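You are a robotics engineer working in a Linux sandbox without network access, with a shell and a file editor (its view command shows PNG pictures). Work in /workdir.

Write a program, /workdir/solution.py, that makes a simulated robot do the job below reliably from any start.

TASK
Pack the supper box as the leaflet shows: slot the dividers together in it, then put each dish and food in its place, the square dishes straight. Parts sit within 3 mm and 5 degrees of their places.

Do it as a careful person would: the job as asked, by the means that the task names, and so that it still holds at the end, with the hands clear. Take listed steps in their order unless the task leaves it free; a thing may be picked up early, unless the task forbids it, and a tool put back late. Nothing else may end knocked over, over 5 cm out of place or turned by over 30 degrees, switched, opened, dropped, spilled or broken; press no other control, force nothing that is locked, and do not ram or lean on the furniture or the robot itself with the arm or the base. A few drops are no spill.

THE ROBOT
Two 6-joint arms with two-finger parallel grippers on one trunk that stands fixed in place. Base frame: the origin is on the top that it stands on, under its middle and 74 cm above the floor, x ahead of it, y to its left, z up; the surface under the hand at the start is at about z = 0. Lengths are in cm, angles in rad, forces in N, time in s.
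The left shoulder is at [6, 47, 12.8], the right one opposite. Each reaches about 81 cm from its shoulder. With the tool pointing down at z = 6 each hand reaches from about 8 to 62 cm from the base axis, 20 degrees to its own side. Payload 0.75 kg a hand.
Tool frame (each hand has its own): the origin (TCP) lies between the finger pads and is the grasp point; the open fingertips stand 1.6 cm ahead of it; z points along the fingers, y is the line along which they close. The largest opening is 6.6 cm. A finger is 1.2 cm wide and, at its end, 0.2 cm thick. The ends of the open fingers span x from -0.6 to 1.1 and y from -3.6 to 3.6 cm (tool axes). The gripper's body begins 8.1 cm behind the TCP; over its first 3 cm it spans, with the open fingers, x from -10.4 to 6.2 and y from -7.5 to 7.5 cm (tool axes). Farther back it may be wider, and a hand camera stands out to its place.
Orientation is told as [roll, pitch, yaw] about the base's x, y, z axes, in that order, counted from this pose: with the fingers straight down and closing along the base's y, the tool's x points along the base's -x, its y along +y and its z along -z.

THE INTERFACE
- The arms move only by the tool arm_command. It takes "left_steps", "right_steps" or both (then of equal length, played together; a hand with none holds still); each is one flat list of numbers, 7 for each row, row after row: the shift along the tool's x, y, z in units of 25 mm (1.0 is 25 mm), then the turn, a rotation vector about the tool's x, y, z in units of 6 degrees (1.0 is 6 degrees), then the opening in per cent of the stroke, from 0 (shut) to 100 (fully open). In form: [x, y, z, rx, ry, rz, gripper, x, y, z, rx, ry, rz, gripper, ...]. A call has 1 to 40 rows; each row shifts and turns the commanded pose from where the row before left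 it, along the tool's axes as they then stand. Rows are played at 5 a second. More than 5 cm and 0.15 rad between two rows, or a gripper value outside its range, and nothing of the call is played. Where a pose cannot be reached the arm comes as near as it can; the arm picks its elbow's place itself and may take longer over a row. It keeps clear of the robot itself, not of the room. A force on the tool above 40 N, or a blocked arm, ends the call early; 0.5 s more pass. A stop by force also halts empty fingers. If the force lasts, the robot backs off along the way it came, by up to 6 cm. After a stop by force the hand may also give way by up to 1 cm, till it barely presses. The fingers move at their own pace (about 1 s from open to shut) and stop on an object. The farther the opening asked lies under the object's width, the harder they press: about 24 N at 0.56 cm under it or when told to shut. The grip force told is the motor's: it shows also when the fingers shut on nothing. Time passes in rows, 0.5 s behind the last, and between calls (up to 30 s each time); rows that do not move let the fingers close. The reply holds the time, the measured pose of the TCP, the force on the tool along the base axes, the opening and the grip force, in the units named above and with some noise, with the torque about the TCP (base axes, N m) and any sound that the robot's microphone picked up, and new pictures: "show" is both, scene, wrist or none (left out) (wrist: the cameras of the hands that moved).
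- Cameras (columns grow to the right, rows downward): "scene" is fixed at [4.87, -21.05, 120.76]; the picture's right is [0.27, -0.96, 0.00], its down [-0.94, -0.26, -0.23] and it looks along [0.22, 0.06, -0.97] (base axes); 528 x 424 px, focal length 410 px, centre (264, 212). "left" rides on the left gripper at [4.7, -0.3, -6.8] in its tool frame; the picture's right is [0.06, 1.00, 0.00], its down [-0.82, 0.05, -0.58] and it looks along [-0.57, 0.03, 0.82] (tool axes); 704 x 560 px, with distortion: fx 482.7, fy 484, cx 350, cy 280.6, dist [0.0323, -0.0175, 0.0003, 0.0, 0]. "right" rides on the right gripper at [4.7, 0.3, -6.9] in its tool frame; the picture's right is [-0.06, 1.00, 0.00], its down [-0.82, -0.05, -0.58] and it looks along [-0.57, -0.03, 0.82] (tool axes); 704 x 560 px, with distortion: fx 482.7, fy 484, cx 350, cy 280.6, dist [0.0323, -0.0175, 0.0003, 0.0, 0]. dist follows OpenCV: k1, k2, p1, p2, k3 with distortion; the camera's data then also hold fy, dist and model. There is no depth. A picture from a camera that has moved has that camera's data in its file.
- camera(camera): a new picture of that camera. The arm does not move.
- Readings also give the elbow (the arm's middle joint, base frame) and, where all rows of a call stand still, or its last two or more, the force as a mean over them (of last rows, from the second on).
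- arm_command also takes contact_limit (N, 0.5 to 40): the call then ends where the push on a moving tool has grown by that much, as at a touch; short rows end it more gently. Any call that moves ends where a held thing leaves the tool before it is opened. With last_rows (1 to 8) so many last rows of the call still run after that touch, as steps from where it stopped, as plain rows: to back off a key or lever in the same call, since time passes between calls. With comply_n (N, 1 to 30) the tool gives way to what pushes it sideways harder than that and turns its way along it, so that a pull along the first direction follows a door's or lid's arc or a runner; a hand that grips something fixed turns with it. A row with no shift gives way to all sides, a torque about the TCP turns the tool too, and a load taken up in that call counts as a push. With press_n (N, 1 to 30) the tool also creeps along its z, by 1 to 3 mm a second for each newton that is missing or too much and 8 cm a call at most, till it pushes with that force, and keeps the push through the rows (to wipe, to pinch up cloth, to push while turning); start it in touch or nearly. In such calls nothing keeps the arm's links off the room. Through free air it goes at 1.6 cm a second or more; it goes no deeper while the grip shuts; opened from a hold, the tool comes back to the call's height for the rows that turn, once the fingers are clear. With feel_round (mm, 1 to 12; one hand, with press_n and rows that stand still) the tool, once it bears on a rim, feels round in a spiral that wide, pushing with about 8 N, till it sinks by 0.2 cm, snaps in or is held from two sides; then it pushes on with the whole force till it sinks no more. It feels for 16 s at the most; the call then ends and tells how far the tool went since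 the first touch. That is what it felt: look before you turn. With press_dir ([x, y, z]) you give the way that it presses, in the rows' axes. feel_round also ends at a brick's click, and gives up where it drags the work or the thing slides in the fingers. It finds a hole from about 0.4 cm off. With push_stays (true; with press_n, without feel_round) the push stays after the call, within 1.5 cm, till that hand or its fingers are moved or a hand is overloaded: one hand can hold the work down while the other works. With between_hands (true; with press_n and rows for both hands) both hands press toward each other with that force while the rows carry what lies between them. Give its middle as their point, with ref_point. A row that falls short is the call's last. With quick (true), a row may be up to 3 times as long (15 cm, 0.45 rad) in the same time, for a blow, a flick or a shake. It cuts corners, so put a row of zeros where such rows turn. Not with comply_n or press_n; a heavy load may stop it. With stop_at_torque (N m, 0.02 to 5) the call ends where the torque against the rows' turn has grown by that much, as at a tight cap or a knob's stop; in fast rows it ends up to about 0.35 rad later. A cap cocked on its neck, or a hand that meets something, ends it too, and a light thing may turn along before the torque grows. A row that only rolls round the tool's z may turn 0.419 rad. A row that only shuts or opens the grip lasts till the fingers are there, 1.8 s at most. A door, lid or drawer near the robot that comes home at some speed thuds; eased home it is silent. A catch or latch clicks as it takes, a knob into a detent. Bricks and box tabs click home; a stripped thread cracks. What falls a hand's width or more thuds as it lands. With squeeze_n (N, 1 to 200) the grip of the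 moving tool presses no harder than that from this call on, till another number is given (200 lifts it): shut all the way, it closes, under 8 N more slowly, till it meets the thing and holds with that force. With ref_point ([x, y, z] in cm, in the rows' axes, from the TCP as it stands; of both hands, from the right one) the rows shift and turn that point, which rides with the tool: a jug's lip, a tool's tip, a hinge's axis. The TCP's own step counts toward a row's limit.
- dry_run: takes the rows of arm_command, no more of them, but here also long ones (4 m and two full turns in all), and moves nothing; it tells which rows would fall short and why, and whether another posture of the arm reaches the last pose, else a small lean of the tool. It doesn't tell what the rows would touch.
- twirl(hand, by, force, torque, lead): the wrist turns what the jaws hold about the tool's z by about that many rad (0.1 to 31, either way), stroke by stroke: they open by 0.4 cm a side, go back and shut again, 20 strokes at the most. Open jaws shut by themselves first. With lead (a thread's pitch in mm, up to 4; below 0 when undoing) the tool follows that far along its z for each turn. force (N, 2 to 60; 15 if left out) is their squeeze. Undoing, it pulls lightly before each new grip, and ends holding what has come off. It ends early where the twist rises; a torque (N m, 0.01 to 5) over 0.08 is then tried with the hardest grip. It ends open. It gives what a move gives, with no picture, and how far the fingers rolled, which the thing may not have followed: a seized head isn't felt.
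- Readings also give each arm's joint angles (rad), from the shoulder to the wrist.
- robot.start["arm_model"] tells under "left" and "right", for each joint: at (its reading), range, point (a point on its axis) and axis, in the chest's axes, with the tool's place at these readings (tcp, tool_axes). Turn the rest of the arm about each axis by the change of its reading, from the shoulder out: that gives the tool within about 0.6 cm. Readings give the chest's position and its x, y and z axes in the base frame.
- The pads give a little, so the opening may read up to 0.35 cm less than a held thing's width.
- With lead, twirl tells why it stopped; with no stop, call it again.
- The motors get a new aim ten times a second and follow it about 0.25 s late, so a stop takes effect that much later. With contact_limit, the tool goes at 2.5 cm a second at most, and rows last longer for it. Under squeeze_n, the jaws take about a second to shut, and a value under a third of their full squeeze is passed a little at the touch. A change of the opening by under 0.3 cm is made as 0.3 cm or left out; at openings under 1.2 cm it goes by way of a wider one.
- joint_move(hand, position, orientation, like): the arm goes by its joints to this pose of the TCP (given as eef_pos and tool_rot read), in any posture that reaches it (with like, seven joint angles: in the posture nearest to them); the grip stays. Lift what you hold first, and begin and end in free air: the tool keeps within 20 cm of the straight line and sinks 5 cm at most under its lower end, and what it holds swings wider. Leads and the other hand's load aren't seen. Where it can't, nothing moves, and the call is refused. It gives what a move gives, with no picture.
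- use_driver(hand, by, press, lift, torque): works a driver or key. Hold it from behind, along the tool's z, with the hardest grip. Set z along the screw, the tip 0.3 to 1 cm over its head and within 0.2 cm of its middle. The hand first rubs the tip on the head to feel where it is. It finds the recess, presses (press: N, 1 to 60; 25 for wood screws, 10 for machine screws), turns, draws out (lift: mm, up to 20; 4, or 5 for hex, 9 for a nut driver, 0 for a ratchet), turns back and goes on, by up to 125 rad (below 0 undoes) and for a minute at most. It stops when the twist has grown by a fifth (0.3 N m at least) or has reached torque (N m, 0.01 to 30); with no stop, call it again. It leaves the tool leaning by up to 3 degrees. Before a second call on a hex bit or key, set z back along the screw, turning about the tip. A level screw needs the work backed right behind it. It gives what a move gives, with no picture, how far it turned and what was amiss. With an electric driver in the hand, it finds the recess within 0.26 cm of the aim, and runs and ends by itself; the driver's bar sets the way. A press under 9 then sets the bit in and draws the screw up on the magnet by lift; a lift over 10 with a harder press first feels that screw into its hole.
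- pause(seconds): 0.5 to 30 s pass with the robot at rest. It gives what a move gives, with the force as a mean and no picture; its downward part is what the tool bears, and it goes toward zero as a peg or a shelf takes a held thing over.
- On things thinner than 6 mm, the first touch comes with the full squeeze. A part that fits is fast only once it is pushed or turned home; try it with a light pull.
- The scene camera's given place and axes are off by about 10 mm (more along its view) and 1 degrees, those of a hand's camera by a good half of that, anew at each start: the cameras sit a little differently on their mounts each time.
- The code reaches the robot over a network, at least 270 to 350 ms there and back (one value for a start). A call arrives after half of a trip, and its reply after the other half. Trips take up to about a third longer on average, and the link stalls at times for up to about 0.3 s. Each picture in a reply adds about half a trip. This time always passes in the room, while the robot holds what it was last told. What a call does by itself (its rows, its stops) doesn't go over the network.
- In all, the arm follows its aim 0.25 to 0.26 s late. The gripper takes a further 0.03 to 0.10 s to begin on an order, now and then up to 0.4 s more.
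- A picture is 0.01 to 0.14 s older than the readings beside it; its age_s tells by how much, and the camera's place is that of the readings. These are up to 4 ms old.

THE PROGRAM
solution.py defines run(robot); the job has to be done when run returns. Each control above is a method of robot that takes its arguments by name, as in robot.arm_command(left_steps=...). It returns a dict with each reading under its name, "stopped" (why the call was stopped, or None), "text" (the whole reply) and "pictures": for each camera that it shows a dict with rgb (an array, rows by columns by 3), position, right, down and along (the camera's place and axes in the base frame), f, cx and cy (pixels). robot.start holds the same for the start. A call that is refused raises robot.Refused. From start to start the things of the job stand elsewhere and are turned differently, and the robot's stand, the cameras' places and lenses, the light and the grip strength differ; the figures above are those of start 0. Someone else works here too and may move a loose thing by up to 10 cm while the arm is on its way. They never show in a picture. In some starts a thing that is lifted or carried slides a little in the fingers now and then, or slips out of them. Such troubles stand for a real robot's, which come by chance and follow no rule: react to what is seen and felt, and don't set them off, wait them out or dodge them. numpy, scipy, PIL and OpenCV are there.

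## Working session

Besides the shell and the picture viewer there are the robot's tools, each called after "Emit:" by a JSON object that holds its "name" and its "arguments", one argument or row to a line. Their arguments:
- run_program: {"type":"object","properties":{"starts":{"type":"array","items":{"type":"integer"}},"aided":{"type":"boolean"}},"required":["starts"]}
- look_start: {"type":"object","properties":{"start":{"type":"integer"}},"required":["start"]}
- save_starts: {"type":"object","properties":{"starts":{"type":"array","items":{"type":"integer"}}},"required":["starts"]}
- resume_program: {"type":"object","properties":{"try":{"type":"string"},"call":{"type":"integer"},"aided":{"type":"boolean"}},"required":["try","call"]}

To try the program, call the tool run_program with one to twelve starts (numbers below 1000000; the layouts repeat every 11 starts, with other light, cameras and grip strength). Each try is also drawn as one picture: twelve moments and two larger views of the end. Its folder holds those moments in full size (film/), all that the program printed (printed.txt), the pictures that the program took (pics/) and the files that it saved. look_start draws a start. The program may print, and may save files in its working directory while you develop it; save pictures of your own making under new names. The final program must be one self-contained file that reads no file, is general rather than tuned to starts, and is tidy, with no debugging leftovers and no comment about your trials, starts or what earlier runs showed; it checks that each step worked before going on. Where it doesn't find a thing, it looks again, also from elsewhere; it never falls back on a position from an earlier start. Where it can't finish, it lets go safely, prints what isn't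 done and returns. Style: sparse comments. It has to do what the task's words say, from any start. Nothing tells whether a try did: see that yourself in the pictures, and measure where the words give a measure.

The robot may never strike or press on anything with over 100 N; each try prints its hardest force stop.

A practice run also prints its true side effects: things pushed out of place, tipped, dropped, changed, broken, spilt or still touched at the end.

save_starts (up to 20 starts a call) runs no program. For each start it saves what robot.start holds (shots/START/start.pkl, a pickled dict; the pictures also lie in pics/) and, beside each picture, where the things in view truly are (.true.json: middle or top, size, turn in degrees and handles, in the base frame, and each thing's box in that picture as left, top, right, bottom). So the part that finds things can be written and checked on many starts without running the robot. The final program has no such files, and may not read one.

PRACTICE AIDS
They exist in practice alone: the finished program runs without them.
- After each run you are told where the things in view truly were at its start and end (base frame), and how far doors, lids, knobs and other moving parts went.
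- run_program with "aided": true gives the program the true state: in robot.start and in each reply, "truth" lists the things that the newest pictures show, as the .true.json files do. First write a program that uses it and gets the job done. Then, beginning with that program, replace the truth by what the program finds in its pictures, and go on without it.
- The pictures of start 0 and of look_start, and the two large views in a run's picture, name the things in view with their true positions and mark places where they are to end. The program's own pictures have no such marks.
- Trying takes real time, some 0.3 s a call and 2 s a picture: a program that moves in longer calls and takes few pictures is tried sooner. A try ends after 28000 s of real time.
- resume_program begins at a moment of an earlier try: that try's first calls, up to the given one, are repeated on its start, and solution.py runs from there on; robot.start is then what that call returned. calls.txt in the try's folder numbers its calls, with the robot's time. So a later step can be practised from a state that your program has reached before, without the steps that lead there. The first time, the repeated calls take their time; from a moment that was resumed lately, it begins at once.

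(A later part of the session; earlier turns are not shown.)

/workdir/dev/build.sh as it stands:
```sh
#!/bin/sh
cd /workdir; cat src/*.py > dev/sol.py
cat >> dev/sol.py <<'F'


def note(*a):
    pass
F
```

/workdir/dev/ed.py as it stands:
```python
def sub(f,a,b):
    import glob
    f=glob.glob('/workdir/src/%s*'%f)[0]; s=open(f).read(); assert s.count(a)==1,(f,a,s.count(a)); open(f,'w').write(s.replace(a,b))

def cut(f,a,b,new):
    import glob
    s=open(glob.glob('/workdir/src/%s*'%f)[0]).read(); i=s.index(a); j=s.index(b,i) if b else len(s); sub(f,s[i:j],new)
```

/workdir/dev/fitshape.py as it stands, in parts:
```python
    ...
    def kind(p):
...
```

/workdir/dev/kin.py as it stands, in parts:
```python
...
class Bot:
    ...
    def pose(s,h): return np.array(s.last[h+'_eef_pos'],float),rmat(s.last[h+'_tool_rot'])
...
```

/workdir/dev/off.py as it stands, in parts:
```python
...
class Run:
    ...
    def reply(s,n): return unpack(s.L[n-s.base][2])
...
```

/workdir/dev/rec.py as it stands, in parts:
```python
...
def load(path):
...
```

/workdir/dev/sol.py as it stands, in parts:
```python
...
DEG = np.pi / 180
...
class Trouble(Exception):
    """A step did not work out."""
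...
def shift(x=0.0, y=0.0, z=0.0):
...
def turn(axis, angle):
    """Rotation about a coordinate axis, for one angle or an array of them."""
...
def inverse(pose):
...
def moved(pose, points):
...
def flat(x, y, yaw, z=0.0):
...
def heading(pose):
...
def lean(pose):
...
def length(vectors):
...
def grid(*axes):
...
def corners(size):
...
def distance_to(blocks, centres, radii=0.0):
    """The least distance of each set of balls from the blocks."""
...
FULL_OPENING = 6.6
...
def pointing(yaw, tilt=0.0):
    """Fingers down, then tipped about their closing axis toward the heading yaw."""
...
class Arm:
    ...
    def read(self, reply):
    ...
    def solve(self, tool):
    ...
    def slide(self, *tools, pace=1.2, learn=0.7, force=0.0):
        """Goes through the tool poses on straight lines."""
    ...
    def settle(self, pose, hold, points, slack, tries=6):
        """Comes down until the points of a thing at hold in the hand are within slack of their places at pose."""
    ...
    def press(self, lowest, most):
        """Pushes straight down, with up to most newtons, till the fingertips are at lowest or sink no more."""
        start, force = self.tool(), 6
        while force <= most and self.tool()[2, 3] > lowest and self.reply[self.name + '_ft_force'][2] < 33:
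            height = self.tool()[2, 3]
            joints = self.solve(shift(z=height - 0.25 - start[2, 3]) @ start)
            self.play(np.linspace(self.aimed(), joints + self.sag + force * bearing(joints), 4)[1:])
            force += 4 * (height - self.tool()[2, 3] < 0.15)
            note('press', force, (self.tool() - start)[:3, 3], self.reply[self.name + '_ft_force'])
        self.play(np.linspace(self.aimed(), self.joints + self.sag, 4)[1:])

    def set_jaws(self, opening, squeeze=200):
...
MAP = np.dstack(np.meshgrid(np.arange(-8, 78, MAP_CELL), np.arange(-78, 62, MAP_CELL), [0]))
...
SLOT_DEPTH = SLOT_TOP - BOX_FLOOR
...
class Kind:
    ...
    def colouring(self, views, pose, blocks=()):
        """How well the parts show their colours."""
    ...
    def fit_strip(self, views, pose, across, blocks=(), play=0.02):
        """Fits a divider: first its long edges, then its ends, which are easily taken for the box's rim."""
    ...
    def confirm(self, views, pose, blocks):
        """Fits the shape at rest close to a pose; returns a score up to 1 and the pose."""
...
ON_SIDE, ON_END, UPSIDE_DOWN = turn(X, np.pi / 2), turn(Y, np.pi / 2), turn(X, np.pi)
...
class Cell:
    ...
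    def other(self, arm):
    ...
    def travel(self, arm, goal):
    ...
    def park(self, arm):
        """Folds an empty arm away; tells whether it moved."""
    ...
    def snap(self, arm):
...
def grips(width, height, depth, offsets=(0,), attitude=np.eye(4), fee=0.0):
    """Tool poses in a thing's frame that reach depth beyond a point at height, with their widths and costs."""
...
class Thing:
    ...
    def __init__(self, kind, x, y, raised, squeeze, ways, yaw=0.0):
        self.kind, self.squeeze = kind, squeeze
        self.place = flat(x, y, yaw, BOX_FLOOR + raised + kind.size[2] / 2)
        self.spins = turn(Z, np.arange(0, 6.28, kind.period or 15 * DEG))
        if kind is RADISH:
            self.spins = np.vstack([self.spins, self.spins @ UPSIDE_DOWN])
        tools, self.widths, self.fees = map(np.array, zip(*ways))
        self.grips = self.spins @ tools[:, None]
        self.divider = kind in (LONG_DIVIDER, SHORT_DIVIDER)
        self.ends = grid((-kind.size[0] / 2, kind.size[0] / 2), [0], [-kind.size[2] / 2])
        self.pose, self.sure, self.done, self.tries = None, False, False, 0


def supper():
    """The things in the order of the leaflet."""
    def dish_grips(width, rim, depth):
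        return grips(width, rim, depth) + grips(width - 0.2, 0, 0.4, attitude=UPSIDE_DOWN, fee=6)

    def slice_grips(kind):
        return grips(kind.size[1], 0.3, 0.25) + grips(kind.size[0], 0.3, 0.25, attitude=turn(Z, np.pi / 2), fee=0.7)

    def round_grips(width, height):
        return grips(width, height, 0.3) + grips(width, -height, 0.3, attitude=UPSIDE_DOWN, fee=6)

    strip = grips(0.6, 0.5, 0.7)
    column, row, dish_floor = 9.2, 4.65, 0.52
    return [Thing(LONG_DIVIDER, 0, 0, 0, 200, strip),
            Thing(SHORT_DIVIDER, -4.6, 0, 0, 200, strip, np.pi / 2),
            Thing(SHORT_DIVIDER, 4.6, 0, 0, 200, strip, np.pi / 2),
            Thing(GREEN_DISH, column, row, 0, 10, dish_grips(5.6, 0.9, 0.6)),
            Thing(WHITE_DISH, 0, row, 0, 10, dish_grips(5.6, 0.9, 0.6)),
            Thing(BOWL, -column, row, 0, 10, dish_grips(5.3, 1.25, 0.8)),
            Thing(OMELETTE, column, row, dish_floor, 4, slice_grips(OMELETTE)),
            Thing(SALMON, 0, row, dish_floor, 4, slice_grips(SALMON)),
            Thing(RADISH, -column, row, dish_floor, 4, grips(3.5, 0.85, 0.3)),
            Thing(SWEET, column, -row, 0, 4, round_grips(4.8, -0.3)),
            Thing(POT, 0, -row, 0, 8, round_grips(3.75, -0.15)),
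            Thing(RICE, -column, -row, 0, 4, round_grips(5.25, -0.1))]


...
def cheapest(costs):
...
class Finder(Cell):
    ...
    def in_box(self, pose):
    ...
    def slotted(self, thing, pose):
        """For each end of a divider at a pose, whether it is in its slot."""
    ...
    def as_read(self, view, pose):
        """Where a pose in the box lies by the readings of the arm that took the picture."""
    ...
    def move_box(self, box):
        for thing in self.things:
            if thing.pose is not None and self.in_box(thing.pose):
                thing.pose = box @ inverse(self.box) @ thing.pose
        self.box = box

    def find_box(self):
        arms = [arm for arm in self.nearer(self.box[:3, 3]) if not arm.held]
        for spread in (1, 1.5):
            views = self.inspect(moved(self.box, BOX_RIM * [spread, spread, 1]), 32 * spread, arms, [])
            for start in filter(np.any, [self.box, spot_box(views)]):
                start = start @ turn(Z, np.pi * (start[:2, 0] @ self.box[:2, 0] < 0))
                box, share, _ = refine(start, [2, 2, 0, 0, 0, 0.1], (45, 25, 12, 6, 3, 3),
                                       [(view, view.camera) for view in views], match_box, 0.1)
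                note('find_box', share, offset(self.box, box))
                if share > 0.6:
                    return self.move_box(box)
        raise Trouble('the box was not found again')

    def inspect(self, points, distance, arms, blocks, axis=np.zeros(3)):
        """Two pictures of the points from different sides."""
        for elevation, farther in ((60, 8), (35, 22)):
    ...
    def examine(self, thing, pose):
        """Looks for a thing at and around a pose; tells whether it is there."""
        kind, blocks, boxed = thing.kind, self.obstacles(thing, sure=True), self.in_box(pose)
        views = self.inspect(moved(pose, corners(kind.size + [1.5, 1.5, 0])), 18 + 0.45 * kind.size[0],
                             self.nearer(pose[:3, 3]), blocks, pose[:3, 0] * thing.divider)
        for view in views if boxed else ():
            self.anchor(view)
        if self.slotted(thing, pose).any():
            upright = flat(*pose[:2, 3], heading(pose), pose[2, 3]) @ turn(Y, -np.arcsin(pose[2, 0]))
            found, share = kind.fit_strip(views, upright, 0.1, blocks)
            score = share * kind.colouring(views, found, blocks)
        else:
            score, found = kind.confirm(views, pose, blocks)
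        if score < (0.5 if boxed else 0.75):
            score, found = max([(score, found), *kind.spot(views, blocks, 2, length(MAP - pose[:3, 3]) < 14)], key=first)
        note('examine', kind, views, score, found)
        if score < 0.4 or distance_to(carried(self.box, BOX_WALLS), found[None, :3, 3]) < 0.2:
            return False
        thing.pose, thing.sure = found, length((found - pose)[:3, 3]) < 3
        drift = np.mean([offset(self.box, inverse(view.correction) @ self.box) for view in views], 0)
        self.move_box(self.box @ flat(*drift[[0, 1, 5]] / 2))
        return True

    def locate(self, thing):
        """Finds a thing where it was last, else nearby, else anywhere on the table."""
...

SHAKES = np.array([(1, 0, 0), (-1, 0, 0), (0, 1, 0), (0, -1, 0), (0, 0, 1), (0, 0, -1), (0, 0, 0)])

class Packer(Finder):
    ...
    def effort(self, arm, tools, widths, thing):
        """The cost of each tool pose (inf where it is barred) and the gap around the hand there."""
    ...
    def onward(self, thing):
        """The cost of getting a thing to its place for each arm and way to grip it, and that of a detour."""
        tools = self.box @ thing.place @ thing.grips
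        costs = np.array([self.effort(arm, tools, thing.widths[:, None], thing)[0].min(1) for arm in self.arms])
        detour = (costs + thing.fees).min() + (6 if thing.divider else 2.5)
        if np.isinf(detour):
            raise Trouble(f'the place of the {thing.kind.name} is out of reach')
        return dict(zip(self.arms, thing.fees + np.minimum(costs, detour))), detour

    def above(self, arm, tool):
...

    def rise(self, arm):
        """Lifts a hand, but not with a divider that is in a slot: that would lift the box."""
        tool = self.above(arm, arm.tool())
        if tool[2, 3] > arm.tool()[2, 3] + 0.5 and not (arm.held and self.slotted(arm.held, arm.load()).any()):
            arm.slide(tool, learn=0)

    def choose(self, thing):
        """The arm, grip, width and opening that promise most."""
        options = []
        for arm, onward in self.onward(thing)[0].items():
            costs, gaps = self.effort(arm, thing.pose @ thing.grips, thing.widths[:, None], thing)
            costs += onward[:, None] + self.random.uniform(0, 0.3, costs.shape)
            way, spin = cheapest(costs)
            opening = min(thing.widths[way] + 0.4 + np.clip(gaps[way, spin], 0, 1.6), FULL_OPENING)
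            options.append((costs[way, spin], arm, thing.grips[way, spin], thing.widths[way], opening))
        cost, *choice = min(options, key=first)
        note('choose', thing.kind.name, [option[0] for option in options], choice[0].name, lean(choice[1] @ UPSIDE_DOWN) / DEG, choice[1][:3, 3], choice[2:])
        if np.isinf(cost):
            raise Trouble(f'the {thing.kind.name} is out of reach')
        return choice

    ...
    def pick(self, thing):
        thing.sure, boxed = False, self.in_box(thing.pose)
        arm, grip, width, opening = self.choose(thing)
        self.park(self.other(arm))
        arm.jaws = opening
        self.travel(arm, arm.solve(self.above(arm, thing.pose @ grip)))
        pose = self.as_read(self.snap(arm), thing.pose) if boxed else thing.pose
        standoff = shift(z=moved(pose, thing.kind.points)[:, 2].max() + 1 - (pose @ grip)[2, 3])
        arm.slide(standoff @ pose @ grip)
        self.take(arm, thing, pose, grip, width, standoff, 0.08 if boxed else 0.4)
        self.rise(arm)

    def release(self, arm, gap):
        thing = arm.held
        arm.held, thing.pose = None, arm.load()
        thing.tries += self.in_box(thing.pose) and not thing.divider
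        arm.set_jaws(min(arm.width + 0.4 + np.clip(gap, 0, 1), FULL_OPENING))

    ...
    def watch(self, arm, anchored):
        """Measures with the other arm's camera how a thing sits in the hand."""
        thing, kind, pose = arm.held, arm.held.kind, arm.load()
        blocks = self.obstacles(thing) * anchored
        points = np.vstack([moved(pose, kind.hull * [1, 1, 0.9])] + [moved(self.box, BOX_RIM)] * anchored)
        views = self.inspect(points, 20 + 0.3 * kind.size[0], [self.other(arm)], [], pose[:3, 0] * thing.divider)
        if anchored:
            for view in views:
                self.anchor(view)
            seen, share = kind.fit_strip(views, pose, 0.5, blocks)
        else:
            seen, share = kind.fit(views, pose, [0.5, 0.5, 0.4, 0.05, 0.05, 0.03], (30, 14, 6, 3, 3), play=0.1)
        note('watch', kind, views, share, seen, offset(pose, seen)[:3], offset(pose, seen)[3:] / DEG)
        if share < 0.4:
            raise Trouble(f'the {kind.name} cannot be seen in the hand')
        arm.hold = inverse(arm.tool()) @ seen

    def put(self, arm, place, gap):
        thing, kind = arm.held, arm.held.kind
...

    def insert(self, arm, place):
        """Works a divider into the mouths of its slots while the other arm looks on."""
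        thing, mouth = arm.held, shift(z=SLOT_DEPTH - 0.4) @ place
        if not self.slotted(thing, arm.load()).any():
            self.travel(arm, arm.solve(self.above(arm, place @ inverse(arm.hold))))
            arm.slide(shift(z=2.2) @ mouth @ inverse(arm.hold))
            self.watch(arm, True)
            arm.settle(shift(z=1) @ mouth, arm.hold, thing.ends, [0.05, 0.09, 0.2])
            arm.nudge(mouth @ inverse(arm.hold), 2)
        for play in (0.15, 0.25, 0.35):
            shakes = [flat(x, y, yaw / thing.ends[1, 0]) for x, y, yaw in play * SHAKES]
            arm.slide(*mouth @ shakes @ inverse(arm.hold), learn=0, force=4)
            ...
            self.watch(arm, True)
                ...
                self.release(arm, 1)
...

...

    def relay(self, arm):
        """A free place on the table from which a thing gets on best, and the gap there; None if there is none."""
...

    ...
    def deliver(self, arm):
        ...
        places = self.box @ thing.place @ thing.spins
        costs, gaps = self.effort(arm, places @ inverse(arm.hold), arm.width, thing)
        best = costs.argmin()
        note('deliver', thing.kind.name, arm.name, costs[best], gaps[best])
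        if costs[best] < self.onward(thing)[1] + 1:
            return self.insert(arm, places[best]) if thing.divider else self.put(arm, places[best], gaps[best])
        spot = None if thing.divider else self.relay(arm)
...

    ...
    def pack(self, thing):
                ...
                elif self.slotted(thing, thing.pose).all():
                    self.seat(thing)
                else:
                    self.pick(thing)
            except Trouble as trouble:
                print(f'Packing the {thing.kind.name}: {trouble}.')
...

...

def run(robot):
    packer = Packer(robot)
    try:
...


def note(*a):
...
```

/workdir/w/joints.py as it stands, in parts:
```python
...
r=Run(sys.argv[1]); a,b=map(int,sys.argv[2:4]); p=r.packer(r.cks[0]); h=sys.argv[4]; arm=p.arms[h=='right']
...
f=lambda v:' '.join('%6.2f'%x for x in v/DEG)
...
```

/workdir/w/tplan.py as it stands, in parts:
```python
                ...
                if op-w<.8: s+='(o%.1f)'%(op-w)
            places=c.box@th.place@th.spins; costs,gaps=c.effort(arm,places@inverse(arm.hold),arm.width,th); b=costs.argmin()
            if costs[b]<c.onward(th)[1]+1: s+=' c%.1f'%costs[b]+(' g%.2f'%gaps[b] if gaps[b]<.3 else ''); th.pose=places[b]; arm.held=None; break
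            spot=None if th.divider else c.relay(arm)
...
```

```bash
cd /workdir; cp runs/022_start26/ck/115.pkl runs/023_start26/ck/; python3 w/joints.py 023 128 178 left
```

```text
128  0 363.7 da   0.00   0.00   0.00   0.00   0.00   0.00 | dq   0.00  -0.02   0.09   0.01  -0.06  -0.03 | e   0.15   0.29   0.08  -0.27   0.05  -0.25
129  0 366.6 da   0.00   0.00   0.00   0.00   0.00   0.00 | dq  -0.05   0.14  -0.10   0.07   0.09  -0.08 | e   0.20   0.15   0.18  -0.34  -0.03  -0.17
130  0 367.7 da   0.00   0.00   0.00   0.00   0.00   0.00 | dq   0.03   0.05  -0.10  -0.12   0.08   0.10 | e   0.17   0.10   0.28  -0.22  -0.11  -0.26
131  2 369.4 da   0.02   0.52   1.14   0.05  -1.39  -0.80 | dq   0.02   0.68   0.45   0.04  -0.80  -0.68 | e   0.17  -0.06   0.96  -0.20  -0.70  -0.38
132  4 371.1 da   0.01  -0.20   0.35  -0.27  -0.27  -0.06 | dq   0.03  -0.16   1.30  -0.42  -1.31  -0.29 | e   0.15  -0.10   0.02  -0.06   0.33  -0.15
133  5 373.2 da  -0.01  -0.07  -0.39   0.01   0.46   0.10 | dq   0.01   0.12  -0.40   0.11   0.71   0.04 | e   0.13  -0.29   0.03  -0.16   0.08  -0.09
134  5 375.0 da  -0.28  -0.12  -0.19  -0.04   0.10   0.08 | dq  -0.15  -0.13  -1.04   0.04   0.65  -0.00 | e   0.00  -0.28   0.88  -0.24  -0.47  -0.00
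135  4 376.7 da   0.32  -0.06   0.33  -0.06  -0.22   0.08 | dq   0.17   0.03   1.19  -0.10  -0.83   0.07 | e   0.16  -0.37   0.01  -0.20   0.13   0.02
136  5 378.6 da  -0.28  -0.07  -0.27  -0.01   0.19   0.05 | dq  -0.13  -0.05  -0.83   0.02   0.77   0.25 | e   0.00  -0.39   0.58  -0.24  -0.44  -0.19
137  0 381.8 da   0.00   0.00   0.00   0.00   0.00   0.00 | dq   0.03   0.02  -0.07  -0.13   0.08   0.10 | e  -0.03  -0.40   0.65  -0.11  -0.53  -0.29
138  0 382.8 da   0.00   0.00   0.00   0.00   0.00   0.00 | dq  -0.00   0.03  -0.05  -0.00   0.02   0.01 | e  -0.03  -0.43   0.70  -0.10  -0.55  -0.30
139  0 386.7 da   0.00   0.00   0.00   0.00   0.00   0.00 | dq  -0.01   0.05  -0.09   0.01   0.07  -0.04 | e  -0.02  -0.48   0.80  -0.11  -0.62  -0.26
140  0 387.8 da   0.00   0.00   0.00   0.00   0.00   0.00 | dq   0.00   0.00   0.00   0.00   0.00   0.00 | e  -0.02  -0.48   0.80  -0.11  -0.62  -0.26
141  4 389.9 da   0.48   0.04   0.36  -0.32  -0.59  -0.01 | dq   0.26  -0.02   0.71  -0.20  -1.11  -0.08 | e   0.20  -0.42   0.45  -0.23  -0.09  -0.19
142  4 391.5 da  -0.02  -0.06   0.02  -0.01   0.11  -0.05 | dq   0.01  -0.07  -0.15  -0.02   0.53  -0.24 | e   0.17  -0.40   0.62  -0.23  -0.51  -0.00
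143  4 393.2 da  -0.02  -0.00   0.09  -0.00  -0.19   0.08 | dq   0.01  -0.41   0.36  -0.03  -0.66   0.04 | e   0.15  -0.00   0.35  -0.20  -0.04   0.04
144  2 394.6 da  -0.28   0.20  -0.09   0.01   0.14   0.06 | dq  -0.06   0.06  -0.04  -0.01   0.21   0.05 | e  -0.08   0.13   0.29  -0.17  -0.11   0.06
145  2 395.8 da   0.01   0.17  -0.07   0.02   0.04   0.04 | dq  -0.06   0.06  -0.41   0.05   0.26   0.12 | e  -0.01   0.24   0.63  -0.20  -0.33  -0.03
146  2 397.2 da   0.30   0.13   0.13  -0.00  -0.09  -0.02 | dq   0.03   0.31   0.43  -0.07  -0.17  -0.00 | e   0.26   0.06   0.33  -0.13  -0.25  -0.04
147  1 398.2 da   0.07   0.26  -0.20  -0.00  -0.08   0.04 | dq   0.05   0.36  -0.31  -0.06   0.34   0.06 | e   0.27  -0.04   0.44  -0.08  -0.67  -0.06
148  1 399.3 da   0.01   0.35  -0.42  -0.01   0.06   0.04 | dq   0.00   0.35  -0.33   0.06   0.08  -0.03 | e   0.27  -0.04   0.34  -0.15  -0.69   0.01
149  1 400.4 da  -0.02   0.19  -0.05   0.03  -0.11  -0.09 | dq   0.03   0.23  -0.35  -0.01   0.15  -0.02 | e   0.22  -0.09   0.64  -0.11  -0.95  -0.06
150  0 403.2 da   0.00   0.00   0.00   0.00   0.00   0.00 | dq   0.04  -0.03   0.05  -0.06  -0.14   0.05 | e   0.19  -0.06   0.59  -0.06  -0.81  -0.10
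151  0 404.3 da   0.00   0.00   0.00   0.00   0.00   0.00 | dq   0.01   0.03  -0.06  -0.01   0.02   0.02 | e   0.18  -0.09   0.65  -0.05  -0.83  -0.13
152  0 407.5 da   0.00   0.00   0.00   0.00   0.00   0.00 | dq  -0.05   0.07  -0.09   0.01   0.04  -0.04 | e   0.23  -0.16   0.74  -0.05  -0.87  -0.09
153  0 408.7 da   0.00   0.00   0.00   0.00   0.00   0.00 | dq   0.00   0.00   0.00   0.00   0.00   0.00 | e   0.23  -0.16   0.74  -0.05  -0.87  -0.09
154  3 410.5 da   0.01  -1.68  -2.29  -0.57   2.47   0.99 | dq   0.03  -0.17  -1.55  -0.25   1.77   0.79 | e   0.21  -1.67  -0.00  -0.38  -0.18   0.11
155  0 411.6 da   0.00   0.00   0.00   0.00   0.00   0.00 | dq   0.05  -0.21   0.09   0.02  -0.07  -0.02 | e   0.16  -1.46  -0.09  -0.40  -0.10   0.13
156  3 413.3 da  -0.33   0.66   3.22   0.58  -2.41  -1.19 | dq  -0.12  -0.41   2.44   0.38  -2.19  -0.81 | e  -0.04  -0.40   0.69  -0.19  -0.33  -0.25
157  5 415.1 da  -0.01  -0.34   0.20  -0.02  -0.06  -0.16 | dq  -0.04  -0.34   0.75   0.19  -0.39  -0.49 | e  -0.01  -0.39   0.14  -0.41   0.00   0.09
158  5 417.1 da   0.01  -0.07  -0.23  -0.11   0.15   0.13 | dq  -0.04  -0.01  -0.27  -0.28   0.09   0.34 | e   0.04  -0.45   0.17  -0.25   0.07  -0.12
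159  5 419.1 da   0.29  -0.06  -0.10   0.03   0.11  -0.04 | dq   0.15  -0.16  -0.27   0.04   0.11  -0.11 | e   0.18  -0.35   0.34  -0.26   0.07  -0.05
160  4 420.9 da  -0.30   0.02   0.03   0.00   0.05   0.02 | dq  -0.01  -0.05   0.25  -0.02  -0.02  -0.08 | e  -0.11  -0.29   0.12  -0.24   0.15   0.04
161  0 423.8 da   0.00   0.00   0.00   0.00   0.00   0.00 | dq  -0.01   0.10  -0.22  -0.06   0.29   0.22 | e  -0.11  -0.38   0.34  -0.18  -0.14  -0.18
162  0 424.9 da   0.00   0.00   0.00   0.00   0.00   0.00 | dq  -0.00   0.02  -0.06  -0.01   0.04   0.02 | e  -0.11  -0.41   0.40  -0.17  -0.18  -0.20
163  0 432.4 da   0.00   0.00   0.00   0.00   0.00   0.00 | dq  -0.02  -0.01   0.03   0.01  -0.01  -0.03 | e  -0.09  -0.40   0.37  -0.18  -0.16  -0.16
164  0 433.5 da   0.00   0.00   0.00   0.00   0.00   0.00 | dq   0.00   0.00   0.01   0.00  -0.01  -0.01 | e  -0.09  -0.40   0.36  -0.19  -0.15  -0.16
165  2 435.1 da  -0.03   0.15  -0.16   0.12  -0.15  -0.12 | dq   0.01  -0.01   0.00   0.09  -0.20  -0.27 | e  -0.13  -0.24   0.19  -0.16  -0.11  -0.01
166  4 436.9 da  -0.04   0.06  -0.02   0.07  -0.13   0.00 | dq  -0.17  -0.12   0.33   0.39  -0.32  -0.20 | e  -0.00  -0.06  -0.16  -0.48   0.08   0.20
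167  1 438.0 da   0.05   0.30   0.13   0.07  -0.40  -0.17 | dq   0.01   0.09  -0.18  -0.08   0.23   0.08 | e   0.03   0.15   0.15  -0.33  -0.55  -0.05
168  2 439.3 da   0.04   0.45   0.22   0.13  -0.61  -0.29 | dq  -0.03   0.53   0.02   0.06  -0.58  -0.28 | e   0.11   0.07   0.35  -0.26  -0.58  -0.06
169  1 440.5 da   0.09  -0.08   0.57   0.08  -0.49  -0.16 | dq   0.03   0.10  -0.11  -0.02  -0.28  -0.02 | e   0.18  -0.10   1.03  -0.16  -0.78  -0.20
170  1 441.6 da   0.09  -0.30   1.34   0.21  -0.96  -0.44 | dq  -0.03  -0.05   1.31   0.56  -1.26  -0.26 | e   0.30  -0.35   1.05  -0.52  -0.49  -0.39
171  1 442.7 da   0.05  -0.40   0.40  -0.01  -0.02   0.05 | dq  -0.04  -0.12   0.48   0.18  -0.40  -0.17 | e   0.40  -0.63   0.97  -0.71  -0.12  -0.16
172  1 443.8 da   0.08  -0.36   0.11  -0.07   0.19   0.20 | dq  -0.01  -0.03   0.06   0.01  -0.02  -0.02 | e   0.48  -0.96   1.02  -0.79   0.09   0.06
173  0 446.0 da   0.00   0.00   0.00   0.00   0.00   0.00 | dq   0.00   0.00  -0.02  -0.10   0.12  -0.04 | e   0.48  -0.96   1.05  -0.69  -0.03   0.10
174  0 447.1 da   0.00   0.00   0.00   0.00   0.00   0.00 | dq   0.00  -0.03   0.05   0.00  -0.02  -0.01 | e   0.48  -0.93   1.00  -0.70  -0.01   0.11
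175  0 449.4 da   0.00   0.00   0.00   0.00   0.00   0.00 | dq  -0.01  -0.01  -0.03  -0.12   0.08   0.06 | e   0.48  -0.93   1.02  -0.58  -0.09   0.05
176  0 450.5 da   0.00   0.00   0.00   0.00   0.00   0.00 | dq   0.00  -0.03   0.05   0.00  -0.02  -0.01 | e   0.48  -0.90   0.98  -0.58  -0.07   0.06
177  4 452.6 da  -0.53  -1.70  -4.42  -0.55   3.44   2.07 | dq   0.01  -0.06  -3.14  -0.86   3.74   1.73 | e  -0.06  -2.54  -0.31  -0.26  -0.37   0.40
178  0 453.6 da   0.00   0.00   0.00   0.00   0.00   0.00 | dq   0.02  -0.12  -0.04  -0.11  -0.02   0.12 | e  -0.08  -2.42  -0.27  -0.15  -0.35   0.28
-77.76  45.21  52.76  27.12  68.21 -63.33 sag   0.00   0.00   0.00   0.00   0.00   0.00
```

```bash
cd /workdir; cat >> w/joints.py <<'E'
if len(sys.argv)>5:
  for n in range(a,b+1):
    rep=r.L[n-r.base][2]; arm.read(rep); q=np.array(rep[h+'_joint angles']); print(n,rep[h+'_eef_pos'],rep[h+'_tool_rot'],q,'|',f(arm.joints-q[[0,1,3,4,5,6]]))
E
python3 w/joints.py 023 156 170 left x | tail -15 | sed 's/, / /g'; python3 - <<'E'
import sys; sys.path.insert(0,'/workdir/dev')
from rec import load
print(load('/workdir/runs/023_start26/rec.pkl')[53][2]['text'])
E
```

```text
156 [27.17 -10.02 7.37] [0.028 -0.513 -0.381] [ 1.35  0.79  0.    0.94 -0.47  1.17  1.11] | -155.16   0.01   0.04  54.43  -0.01 -127.78
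157 [27.13 -9.91 7.33] [0.026 -0.515 -0.377] [ 1.35  0.79  0.    0.95 -0.48  1.16  1.12] | -155.20  -0.04   0.10  54.69  -0.00 -128.67
158 [27.03 -10.01 7.46] [0.023 -0.513 -0.38] [ 1.36  0.79  0.    0.95 -0.47  1.17  1.11] | -155.36  -0.06   0.01  54.12  -0.03 -127.93
159 [27.22 -10.03 7.79] [0.017 -0.517 -0.372] [ 1.35  0.79  0.    0.94 -0.47  1.17  1.12] | -155.04   0.01   0.02  54.28  -0.03 -128.27
160 [27.19 -9.95 7.69] [0.019 -0.515 -0.372] [ 1.35  0.79  0.    0.94 -0.47  1.17  1.12] | -155.04  -0.04   0.10  54.26  -0.11 -128.35
161 [27.18 -9.93 7.69] [0.023 -0.513 -0.375] [ 1.35  0.79  0.    0.94 -0.47  1.17  1.11] | -155.05   0.06   0.00  54.20   0.06 -127.89
162 [27.18 -9.94 7.7] [0.023 -0.513 -0.375] [ 1.35  0.79  0.    0.94 -0.47  1.17  1.11] | -155.05   0.08  -0.06  54.19   0.10 -127.88
163 [27.16 -9.94 7.69] [0.023 -0.513 -0.375] [ 1.35  0.79  0.    0.94 -0.47  1.17  1.11] | -155.07   0.07   0.03  54.09  -0.03 -127.91
164 [27.16 -9.94 7.68] [0.023 -0.513 -0.375] [ 1.35  0.79  0.    0.94 -0.47  1.17  1.11] | -155.07   0.08   0.04  54.09  -0.05 -127.92
165 [27.2 -10.0 7.72] [0.018 -0.516 -0.37] [ 1.35  0.79  0.    0.94 -0.47  1.17  1.12] | -155.06   0.06   0.04  54.41  -0.02 -128.53
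166 [27.12 -10.04 7.72] [0.019 -0.522 -0.374] [ 1.36  0.79  0.    0.94 -0.48  1.17  1.12] | -155.40  -0.05   0.21  55.09  -0.16 -128.91
167 [27.12 -10.02 7.71] [0.021 -0.52 -0.374] [ 1.36  0.79  0.    0.94 -0.48  1.17  1.12] | -155.39   0.03   0.03  55.01  -0.05 -128.82
168 [27.1 -10.17 7.19] [0.019 -0.52 -0.374] [ 1.36  0.8   0.    0.94 -0.48  1.16  1.13] | -155.42  -0.07   0.16  55.08  -0.11 -129.40
169 [27.13 -10.29 7.17] [0.014 -0.522 -0.373] [ 1.36  0.8   0.    0.94 -0.48  1.15  1.13] | -155.39   0.03  -0.06  55.06   0.01 -129.30
170 [27.15 -10.21 6.59] [0.019 -0.527 -0.384] [ 1.36  0.8   0.    0.96 -0.49  1.13  1.13] | -155.54  -0.02   0.05  56.31  -0.04 -129.96
time_s: 439.3
left_eef_pos: [27.1, -10.17, 7.19]
left_tool_rot: [0.019, -0.52, -0.374]
left_ft_force: [-0.1, 2.8, -0.2]
left_wrist_torque: [0.05, 0.05, 0.03]
left_opening: 0.53
left_grip_force: 33.1
left_joint angles: [1.356, 0.796, 0.0, 0.942, -0.48, 1.159, 1.129]
left_elbow: [11.41, 22.01, 29.51]
right_eef_pos: [20.85, -25.48, 20.0]
right_tool_rot: [-0.937, 0.149, 2.197]
right_ft_force: [-0.1, 0.0, 1.1]
right_wrist_torque: [0.01, -0.03, -0.03]
right_opening: 6.61
right_grip_force: 0.0
right_joint angles: [1.513, -0.728, 0.0, 2.552, -0.981, 0.96, -0.314]
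right_elbow: [5.09, -62.49, 39.19]
left joints allow a turn about the tool's z of: [4.189, -1.92]
chest position: [0.01, -0.01, 12.8]
chest axes: [[1.0, 0.0, 0.0], [0.0, 1.0, 0.0], [0.0, 0.0, 1.0]]
```

```bash
cd /workdir; python3 - <<'E'
import glob,re
for d in sorted(glob.glob('runs/022*')):
    on=False
    for l in open(d+'/log.txt'):
        w=l.split(); num=[float(x) for x in re.findall(r'-?\d+\.?\d*',' '.join(w[4:]))]
        if w[3]=='seat': on=True; s='%s %s seat %s t%s:'%(d[-2:],w[0],w[4],w[-1])
        elif on and w[3]=='press': s+=' %d/%.1f/%.0f'%(num[0],num[3],num[-1])
        elif on and w[3]=='PRINT': s+=' STOP'
        elif on and w[3]=='examine': print(s,'->',w[6],w[9],w[11],l[l.find('TRUE'):].strip()); on=False
E
```

```text
23 159 seat -3.20 t15.00: 10/-0.0/12 14/-0.0/16 14/-1.4/8 14/-2.3/14 14/-2.7/17 18/-2.8/21 22/-2.8/27 26/-2.8/30 30/-2.8/39 -> 0.97 2.37 t0.0> TRUE d[-0.26 0.07 0.03] y0.0 t1
23 256 seat -3.20 t15.00: 6/-0.2/4 10/-0.3/5 10/-1.1/6 10/-1.5/10 10/-2.0/9 10/-2.4/9 10/-2.7/14 14/-2.8/14 18/-2.8/20 22/-2.8/22 26/-2.8/26 30/-2.8/37 -> 0.82 2.60 t1.2> TRUE d[-0.16 -0.02 0. ] y0.0 t1
23 278 seat 3.20 t5.00: 6/-0.2/7 10/-0.2/11 14/-0.2/14 18/-0.2/19 22/-0.2/22 26/-0.2/26 30/-0.2/36 -> 0.78 2.45 t0.1> TRUE d[ 0. -0.03 -0.05] y0.2 t0
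24 162 seat 3.20 t0.00: 10/-0.0/8 14/-0.1/9 14/-0.5/11 18/-0.6/13 18/-1.1/13 18/-1.6/14 18/-1.9/16 18/-2.2/16 18/-2.4/17 22/-2.5/18 22/-2.7/26 26/-2.7/31 30/-2.7/36 -> 0.79 2.33 t0.2> TRUE d[ 0. -0.03 0.07] y-0.0 t0
25 149 seat -3.20 t0.00: 10/-0.0/7 10/-0.2/7 10/-0.4/9 14/-0.5/9 14/-0.9/9 14/-1.3/10 14/-1.6/13 14/-1.8/12 14/-2.1/13 14/-2.3/14 18/-2.3/22 22/-2.3/25 26/-2.3/30 30/-2.3/32 34/-2.3/35 -> 0.72 2.41 t0.3> TRUE d[-0.08 0.04 -0.01] y0.0 t0
25 226 seat 3.20 t0.00: 10/-0.1/4 10/-0.2/9 14/-0.4/7 14/-0.8/8 14/-1.0/9 14/-1.4/8 14/-1.7/8 14/-2.0/8 14/-2.2/10 18/-2.4/11 22/-2.4/21 26/-2.4/26 30/-2.4/33 STOP -> 0.91 1.80 t0.0> TRUE d[-10.32 0.61 0.6 ] y89.6 t0
26 148 seat -3.20 t0.00: 10/-0.1/6 10/-0.5/5 10/-0.7/7 10/-1.0/8 10/-1.3/8 10/-1.5/8 10/-1.7/9 14/-1.8/9 14/-2.2/10 14/-2.5/12 18/-2.5/19 22/-2.5/23 26/-2.5/28 30/-2.5/32 34/-2.5/37 -> 0.93 2.59 t0.2> TRUE d[-0.1 -0.02 -0.19] y-0.1 t0
26 175 seat 1.35 t0.00: 10/-0.0/10 14/-0.0/16 18/-0.0/21 22/-0.1/23 26/-0.1/28 30/-0.1/33 -> 0.90 2.36 t0.1> TRUE d[0.02 0.05 0.04] y-0.1 t0
26 238 seat 1.97 t0.00: 10/-0.1/5 10/-0.4/7 10/-0.5/9 10/-0.7/9 10/-0.8/8 14/-1.0/9 14/-1.6/7 14/-2.0/8 14/-2.4/13 18/-2.4/21 22/-2.4/27 26/-2.4/30 30/-2.5/34 -> 0.64 2.32 t1.6> TRUE d[ 0.82 -0. 0.08] y-0.2 t0
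26 350 seat 3.20 t0.00: 10/-0.0/8 10/-0.4/7 10/-0.6/7 10/-0.8/8 10/-1.2/6 10/-1.5/8 14/-1.6/10 14/-2.0/10 14/-2.4/10 14/-2.7/10 14/-3.0/13 18/-3.1/16 22/-3.2/22 26/-3.2/31 30/-3.2/35 -> 0.80 2.45 t0.4> TRUE d[-0.41 0.04 -0.05] y0.2 t0
28 140 seat 2.43 t5.00: 10/-0.1/0 10/-0.3/6 10/-0.6/7 10/-0.7/7 10/-0.9/7 10/-1.1/8 10/-1.3/7 10/-1.6/8 10/-1.8/7 10/-2.1/8 10/-2.4/6 10/-2.6/7 10/-2.8/9 14/-2.8/13 18/-2.8/18 22/-2.8/24 26/-2.8/26 30/-2.9/27 34/-2.9/34 -> 0.85 2.41 t0.2> TRUE d[-0.06 0.02 -0.01] y-0.0 t1
29 143 seat -3.20 t0.00: 10/-0.0/7 10/-0.3/6 10/-0.6/9 14/-0.7/9 14/-1.2/10 14/-1.6/10 14/-1.8/15 14/-2.0/15 14/-2.1/13 14/-2.3/13 14/-2.6/12 18/-2.7/17 22/-2.8/25 26/-2.8/32 30/-2.7/34 -> 0.55 2.03 t2.0> TRUE d[ 0.16 -0.05 0.37] y0.2 t0
29 217 seat -3.20 t0.00: 10/-0.1/8 10/-0.3/8 14/-0.4/10 14/-0.6/14 14/-0.8/13 14/-1.1/14 14/-1.3/14 14/-1.5/16 14/-1.7/14 14/-2.0/15 14/-2.3/15 14/-2.5/15 14/-2.7/14 14/-2.9/14 18/-3.0/18 22/-3.0/29 26/-3.0/32 30/-3.1/38 -> 0.88 2.38 t0.2> TRUE d[-0.03 0.02 0.02] y0.0 t0
29 284 seat -3.20 t0.00: 10/-0.1/0 10/-0.5/5 10/-0.7/5 10/-0.9/5 10/-1.1/5 14/-1.2/8 14/-1.6/7 14/-2.2/8 14/-2.6/8 14/-3.0/9 14/-3.2/15 18/-3.2/17 22/-3.2/21 26/-3.2/29 30/-3.2/30 STOP -> 0.80 2.48 t0.5> TRUE d[ 0.5 0.11 -0.08] y-89.0 t0
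30 187 seat -3.20 t0.00: 10/-0.0/9 14/-0.1/9 14/-0.4/13 14/-0.7/14 18/-0.8/13 18/-1.2/14 18/-1.7/14 18/-2.1/14 18/-2.6/14 18/-2.9/14 22/-2.9/20 26/-3.0/29 30/-3.0/32 34/-3.0/39 -> 0.90 2.34 t0.1> TRUE d[0.21 0.05 0.06] y0.0 t0
31 135 seat -3.20 t5.00: 10/-0.0/6 10/-0.4/7 10/-0.7/8 10/-0.9/9 10/-1.1/9 10/-1.3/10 10/-1.5/11 14/-1.6/13 14/-2.0/14 18/-2.1/18 22/-2.1/26 26/-2.1/29 30/-2.1/33 -> 0.90 2.29 t0.3> TRUE d[0.01 0.1 0.11] y0.2 t0
32 139 seat 3.20 t0.00: 10/-0.0/7 10/-0.2/8 10/-0.4/9 14/-0.5/10 14/-1.1/9 14/-1.4/10 14/-1.7/12 14/-1.9/11 14/-2.1/14 18/-2.1/16 22/-2.2/22 26/-2.2/30 30/-2.2/36 -> 0.75 2.39 t0.2> TRUE d[-0.29 0.06 0.01] y-0.0 t0
32 326 seat -3.20 t0.00: 10/-0.0/6 10/-0.3/6 10/-0.4/8 10/-0.6/9 10/-0.8/7 14/-0.8/10 14/-1.2/12 14/-1.4/12 14/-1.7/13 14/-1.8/13 14/-2.0/13 14/-2.2/14 14/-2.4/17 18/-2.4/21 22/-2.4/25 26/-2.4/32 30/-2.4/33 34/-2.4/39 -> 0.54 2.17 t2.4> TRUE d[-0.3 -0.02 0.23] y-0.0 t0
```

```bash
cd /workdir; cat > w/e9.py <<'E'
import sys; sys.path.insert(0,'/workdir/dev')
from ed import *
sub('70',"    strip = grips(0.6, 0.5, 0.7)\n","    strip = grips(0.6, 0.5, 0.7, (0, 6, -6))\n")
sub('70',"""        self.ends = grid(""","""        # A divider is let go while it still stands proud, and only from a grip at its middle.
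        self.drop = shift(z=2.4 * self.divider)
        self.ends = grid(""")
sub('20',"self.reply[self.name + '_ft_force'][2] < 33","self.reply[self.name + '_ft_force'][2] < 29")
cut('70','''        if self.slotted(thing, pose).any():
            upright''','''        thing.pose, thing.sure = found''','''        if self.slotted(thing, pose).any():
            upright = flat(*pose[:2, 3], heading(pose), pose[2, 3]) @ turn(Y, -np.arcsin(pose[2, 0]))
            fits = [kind.fit_strip(views, start, 0.1, blocks) for start in (upright, self.box @ thing.place)]
            options = [(share * kind.colouring(views, found, blocks), found) for found, share in fits]
        else:
            options = [kind.confirm(views, pose, blocks)]
        if max(options, key=first)[0] < (0.5 if boxed else 0.75):
            options += kind.spot(views, blocks, 2, length(MAP - pose[:3, 3]) < 14)
        if thing.divider:
            spine = grid(np.linspace(-8, 8, 9), [0], [1])
            options = [(score * (np.median(distance_to(blocks, moved(found, spine)[:, None])) > 0.3), found)
                       for score, found in options]
        score, found = max(options, key=first)
        note('examine', kind, views, score, found)
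        if score < 0.4:
            return False
''')
sub('80','''        tools = self.box @ thing.place @ thing.grips
        costs = np.array([self.effort(arm, tools, thing.widths[:, None], thing)[0].min(1) for arm in self.arms])
''','''        tools = self.box @ thing.drop @ thing.place @ thing.grips
        costs = np.array([self.effort(arm, tools, thing.widths[:, None], thing)[0].min(1) for arm in self.arms])
        costs[:, thing.divider & (np.abs(thing.grips[:, 0, 0, 3]) > 2)] = np.inf
''')
cut('80','''        costs, gaps = self.effort(arm, places @ inverse(arm.hold), arm.width, thing)
        best''','''            return self.insert''','''        costs, gaps = self.effort(arm, thing.drop @ places @ inverse(arm.hold), arm.width, thing)
        best = costs.argmin()
        note('deliver', thing.kind.name, arm.name, costs[best], gaps[best])
        if costs[best] < self.onward(thing)[1] + 1 and not (thing.divider and abs(inverse(arm.hold)[0, 3]) > 3):
''')
cut('80','''    def rise(self''','''    def choose(self''','''    def rise(self, arm):
        """Lifts a hand. A divider that is in a slot is left there, since it would lift the box."""
        if arm.held and self.slotted(arm.held, arm.load()).any():
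            self.release(arm, 1)
        tool = self.above(arm, arm.tool())
        if tool[2, 3] > arm.tool()[2, 3] + 0.5:
            arm.slide(tool, learn=0)

''')
sub('80','''        """Measures with the other arm's camera how a thing sits in the hand."""''','''        """Measures with the other arm's camera how a thing sits in the hand; tells how far off it was."""''')
sub('80','''            raise Trouble(f'the {kind.name} cannot be seen in the hand')
        arm.hold = inverse(arm.tool()) @ seen
''','''            raise Trouble(f'the {kind.name} cannot be seen in the hand')
        arm.hold = inverse(arm.tool()) @ seen
        return np.abs(moved(inverse(pose) @ seen, thing.ends) - thing.ends).max(0)
''')
cut('80','''    def insert(self''','''    def relay(self''','''    def shake_down(self, arm, tool, axes, play, depth):
        """Rubs a divider about on the ribs, along and across, so that it drops between them, and pushes it on."""
        arm.slide(*[shift(*axes[:3, :3] @ step) @ tool for step in play * SHAKES], learn=0, pace=0.4)
        note('shaken', axes[:3, :3].T @ (arm.tool() - tool)[:3, 3], arm.reply[arm.name + '_ft_force'])
        arm.press(tool[2, 3] - depth, 18)

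    def insert(self, arm, place):
        """Starts a divider in its slots, once the other arm has seen it right above them."""
        thing, mouth = arm.held, shift(z=SLOT_DEPTH - 0.45) @ place
        self.travel(arm, arm.solve(self.above(arm, place @ inverse(arm.hold))))
        arm.slide(shift(z=2.4) @ mouth @ inverse(arm.hold))
        for k in range(5):
            change = self.watch(arm, True)
            arm.settle(shift(z=1.1) @ mouth, arm.hold, thing.ends, [0.05, 0.06, 0.15])
            note('hover', moved(inverse(place) @ arm.load(), thing.ends) - thing.ends, change)
            if k and (change < [0.15, 0.15, 0.4]).all():
                break
        self.shake_down(arm, mouth @ inverse(arm.hold), place, 0.3, 0.6)
        self.watch(arm, True)
        note('ends', moved(inverse(place) @ arm.load(), thing.ends) - thing.ends)
        if not self.slotted(thing, arm.load()).any():
            raise Trouble(f'the {thing.kind.name} did not enter its slots')
        self.rise(arm)

    def come_over(self, thing, spot, yaws, depth, opening):
        """Brings open fingers over a spot on a divider; returns the arm and the tool pose at depth beyond it."""
        tools = spot @ np.array([pointing(yaw * DEG, tilt * DEG) @ shift(z=depth) for yaw in yaws for tilt in range(-45, 46, 5)])
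        costs = np.array([self.effort(arm, shift(z=0.5) @ tools, opening, thing)[0] + 10 * (1 + tools[:, 2, 2])
                          for arm in self.arms])
        which, best = cheapest(costs)
        arm, thing.sure = self.arms[which], False
        note('over', costs.min(), arm.name, lean(tools[best] @ UPSIDE_DOWN) / DEG)
        if np.isinf(costs.min()):
            raise Trouble(f'the edge of the {thing.kind.name} is out of reach')
        thing.tries += 1
        self.park(self.other(arm))
        arm.jaws = opening
        self.travel(arm, arm.solve(shift(z=2.5) @ self.above(arm, tools[best])))
        return arm, self.as_read(self.snap(arm), tools[best])

    def coax(self, thing):
        """Grips the end of a divider that has missed its slot and works it in."""
        place, end = self.box @ thing.place, thing.ends[self.slotted(thing, thing.pose).argmin()]
        seen = moved(inverse(place) @ thing.pose, end[None])[0]
        lack = place[:3, :3] @ ([np.sign(seen[0]) * abs(end[0]), 0, end[2] + SLOT_DEPTH - 0.6] - seen)
        note('coax', seen)
        arm, tool = self.come_over(thing, thing.pose @ shift(end[0] - 2.5 * np.sign(end[0]), 0, 0.8), (0, 180), 0.5, 2.5)
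        arm.settle(shift(z=2.2) @ tool, np.eye(4), np.zeros((1, 3)), 0.15)
        arm.slide(tool, learn=0)
        try:
            arm.set_jaws(0)
            self.shake_down(arm, shift(*lack) @ tool, place, 0.5, 0.5)
        finally:
            arm.set_jaws(2.5)
        thing.pose = shift(*lack / 2) @ thing.pose
        self.rise(arm)

    def seat(self, thing):
        """Pushes a divider home with both fingertips on its edge, where it stands highest."""
        place = self.box @ thing.place
        slope = thing.pose[2, 0] * np.sign(thing.pose[:3, 0] @ place[:3, 0])
        along = np.clip(slope * thing.ends[1, 0] ** 2, -3.2, 3.2)
        proud = thing.pose[2, 3] - place[2, 3] + slope * along + abs(slope) * FULL_OPENING / 2
        note('seat', along, proud)
        arm, tool = self.come_over(thing, place @ shift(along, 0, SLOT_DEPTH / 2), (90, -90), 0, FULL_OPENING)
        arm.settle(shift(z=proud + 0.7) @ tool, np.eye(4), corners((0, FULL_OPENING, 0)), 0.15)
        arm.slide(shift(z=proud - 0.2) @ tool, learn=0)
        arm.press(tool[2, 3] - 0.8, min(18 + 4 * thing.tries, 30))
        thing.pose = shift(z=np.clip(arm.tool()[2, 3] - tool[2, 3], 0, SLOT_DEPTH - 0.5)) @ self.box @ thing.place
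        self.rise(arm)

''')
sub('80',"SHAKES = np.array([(1, 0, 0), (-1, 0, 0), (0, 1, 0), (0, -1, 0), (0, 0, 1), (0, 0, -1), (0, 0, 0)])","SHAKES = np.array([(0, 0, 0), (1, 0, 0), (-1, 0, 0), (0, 0, 0), (0, 1, 0), (0, -1, 0), (0, 0, 0)])")
sub('80','''                    self.seat(thing)
''','''                    self.seat(thing)
                elif self.slotted(thing, thing.pose).any():
                    self.coax(thing)
''')
sub('80','''            self.rise(arm)

    def pack(''','''            try:
                self.rise(arm)
            except Trouble as trouble:
                print(f'Lifting the hand: {trouble}.')

    def pack(''')
cut('90','''            for thing in self.things:
                thing.tries''','''def run(''','''            for thing in self.things:
                thing.tries += 1
            if not any([self.pack(thing) for thing in self.things if not thing.divider]):
                break

    def let_go(self, arm):
        """Sets down what an arm still holds and folds it away."""
        self.rise(arm)
        if arm.held:
            spot = self.relay(arm)
            if spot:
                self.put(arm, *spot)
            else:
                arm.press(0, 8)
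                self.release(arm, 1)
                self.rise(arm)
        self.park(arm)


''')
sub('80',"self.in_box(thing.pose) and not thing.divider","self.in_box(thing.pose) and not thing.divider")
E
python3 w/e9.py; sh dev/build.sh; sed -i 's/costs,gaps=c.effort(arm,places@inverse/costs,gaps=c.effort(arm,th.drop@places@inverse/; s/if costs\[b\]<c.onward(th)\[1\]+1:/if costs[b]<c.onward(th)[1]+1 and not (th.divider and abs(inverse(arm.hold)[0,3])>3):/' w/tplan.py;  python3 w/tplan.py 0 1 2 3 4 5 6 7 8 9 10 | cut -c1-110
```

```text
0 4s  | long d L40@0 c1.0 | short  L0@0 H40@6 H15@0 H30@6 H30@0 H30@6 | short  H30@0 H30@6 H30@0 H30@6 H30@0 |
1 2s  | long d L15@0 c0.5 | short  L40@0 c1.8 g0.24 | short  L0@0 c1.3 | green  L0 c1.9 g0.12 | white  L0 c2.6
2 3s  | long d L0@0 H40@6 H15@0 H30@6 H30@0 H30@6 | short  H30@0 c0.5 | short  L40@0 c0.4 | green  R0 c1.9 g0.
3 2s  | long d L40@0 c1.2 | short  L50@1 c1.8 g0.26 | short  L30@0 c1.5 g0.24 | green  L15 T(25,5) R0 c1.9 g0.
4 2s  | long d L30@0 c0.5 | short  L40@0 c1.7 g0.24 | short  L15@0 c1.4 g0.29 | green  L15 T(10,7) R0 c1.9 g0.
5 2s  | long d L30@0 c0.9 | short  R40@0 c1.4 g0.24 | short  R40@0 c1.3 g0.24 | green  L0 c2.7 g0.12 | white  
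6 3s  | long d L30@0 c0.1 | short  L0@0 H40@6 H15@0 H30@6 H30@0 H30@6 | short  H30@0 c1.4 g0.24 | green  L0 c1
7 2s  | long d L30@0 c0.2 | short  L50@1 c2.4 g0.26 | short  L15@0 c1.4 g0.29 | green  L0 c2.0 g0.12 | white  
8 2s  | long d L0@0 c0.0 | short  L0@0 c0.7 | short  L0@0 c0.7 | green  L0 c1.9 g0.12 | white  L0 c1.9 g0.12 |
9 2s  | long d L15@0 c0.2 | short  L0@0 c0.9 | short  L15@0 c1.3 g0.29 | green  L15 c5.5 g-0.06 | white  L0 c2
10 3s  | long d L40@0 c0.8 | short  L0@0 H40@6 H15@0 H30@6 H30@0 H30@6 | short  H30@0 H30@6 H40@0 c1.9 g0.24 |
```

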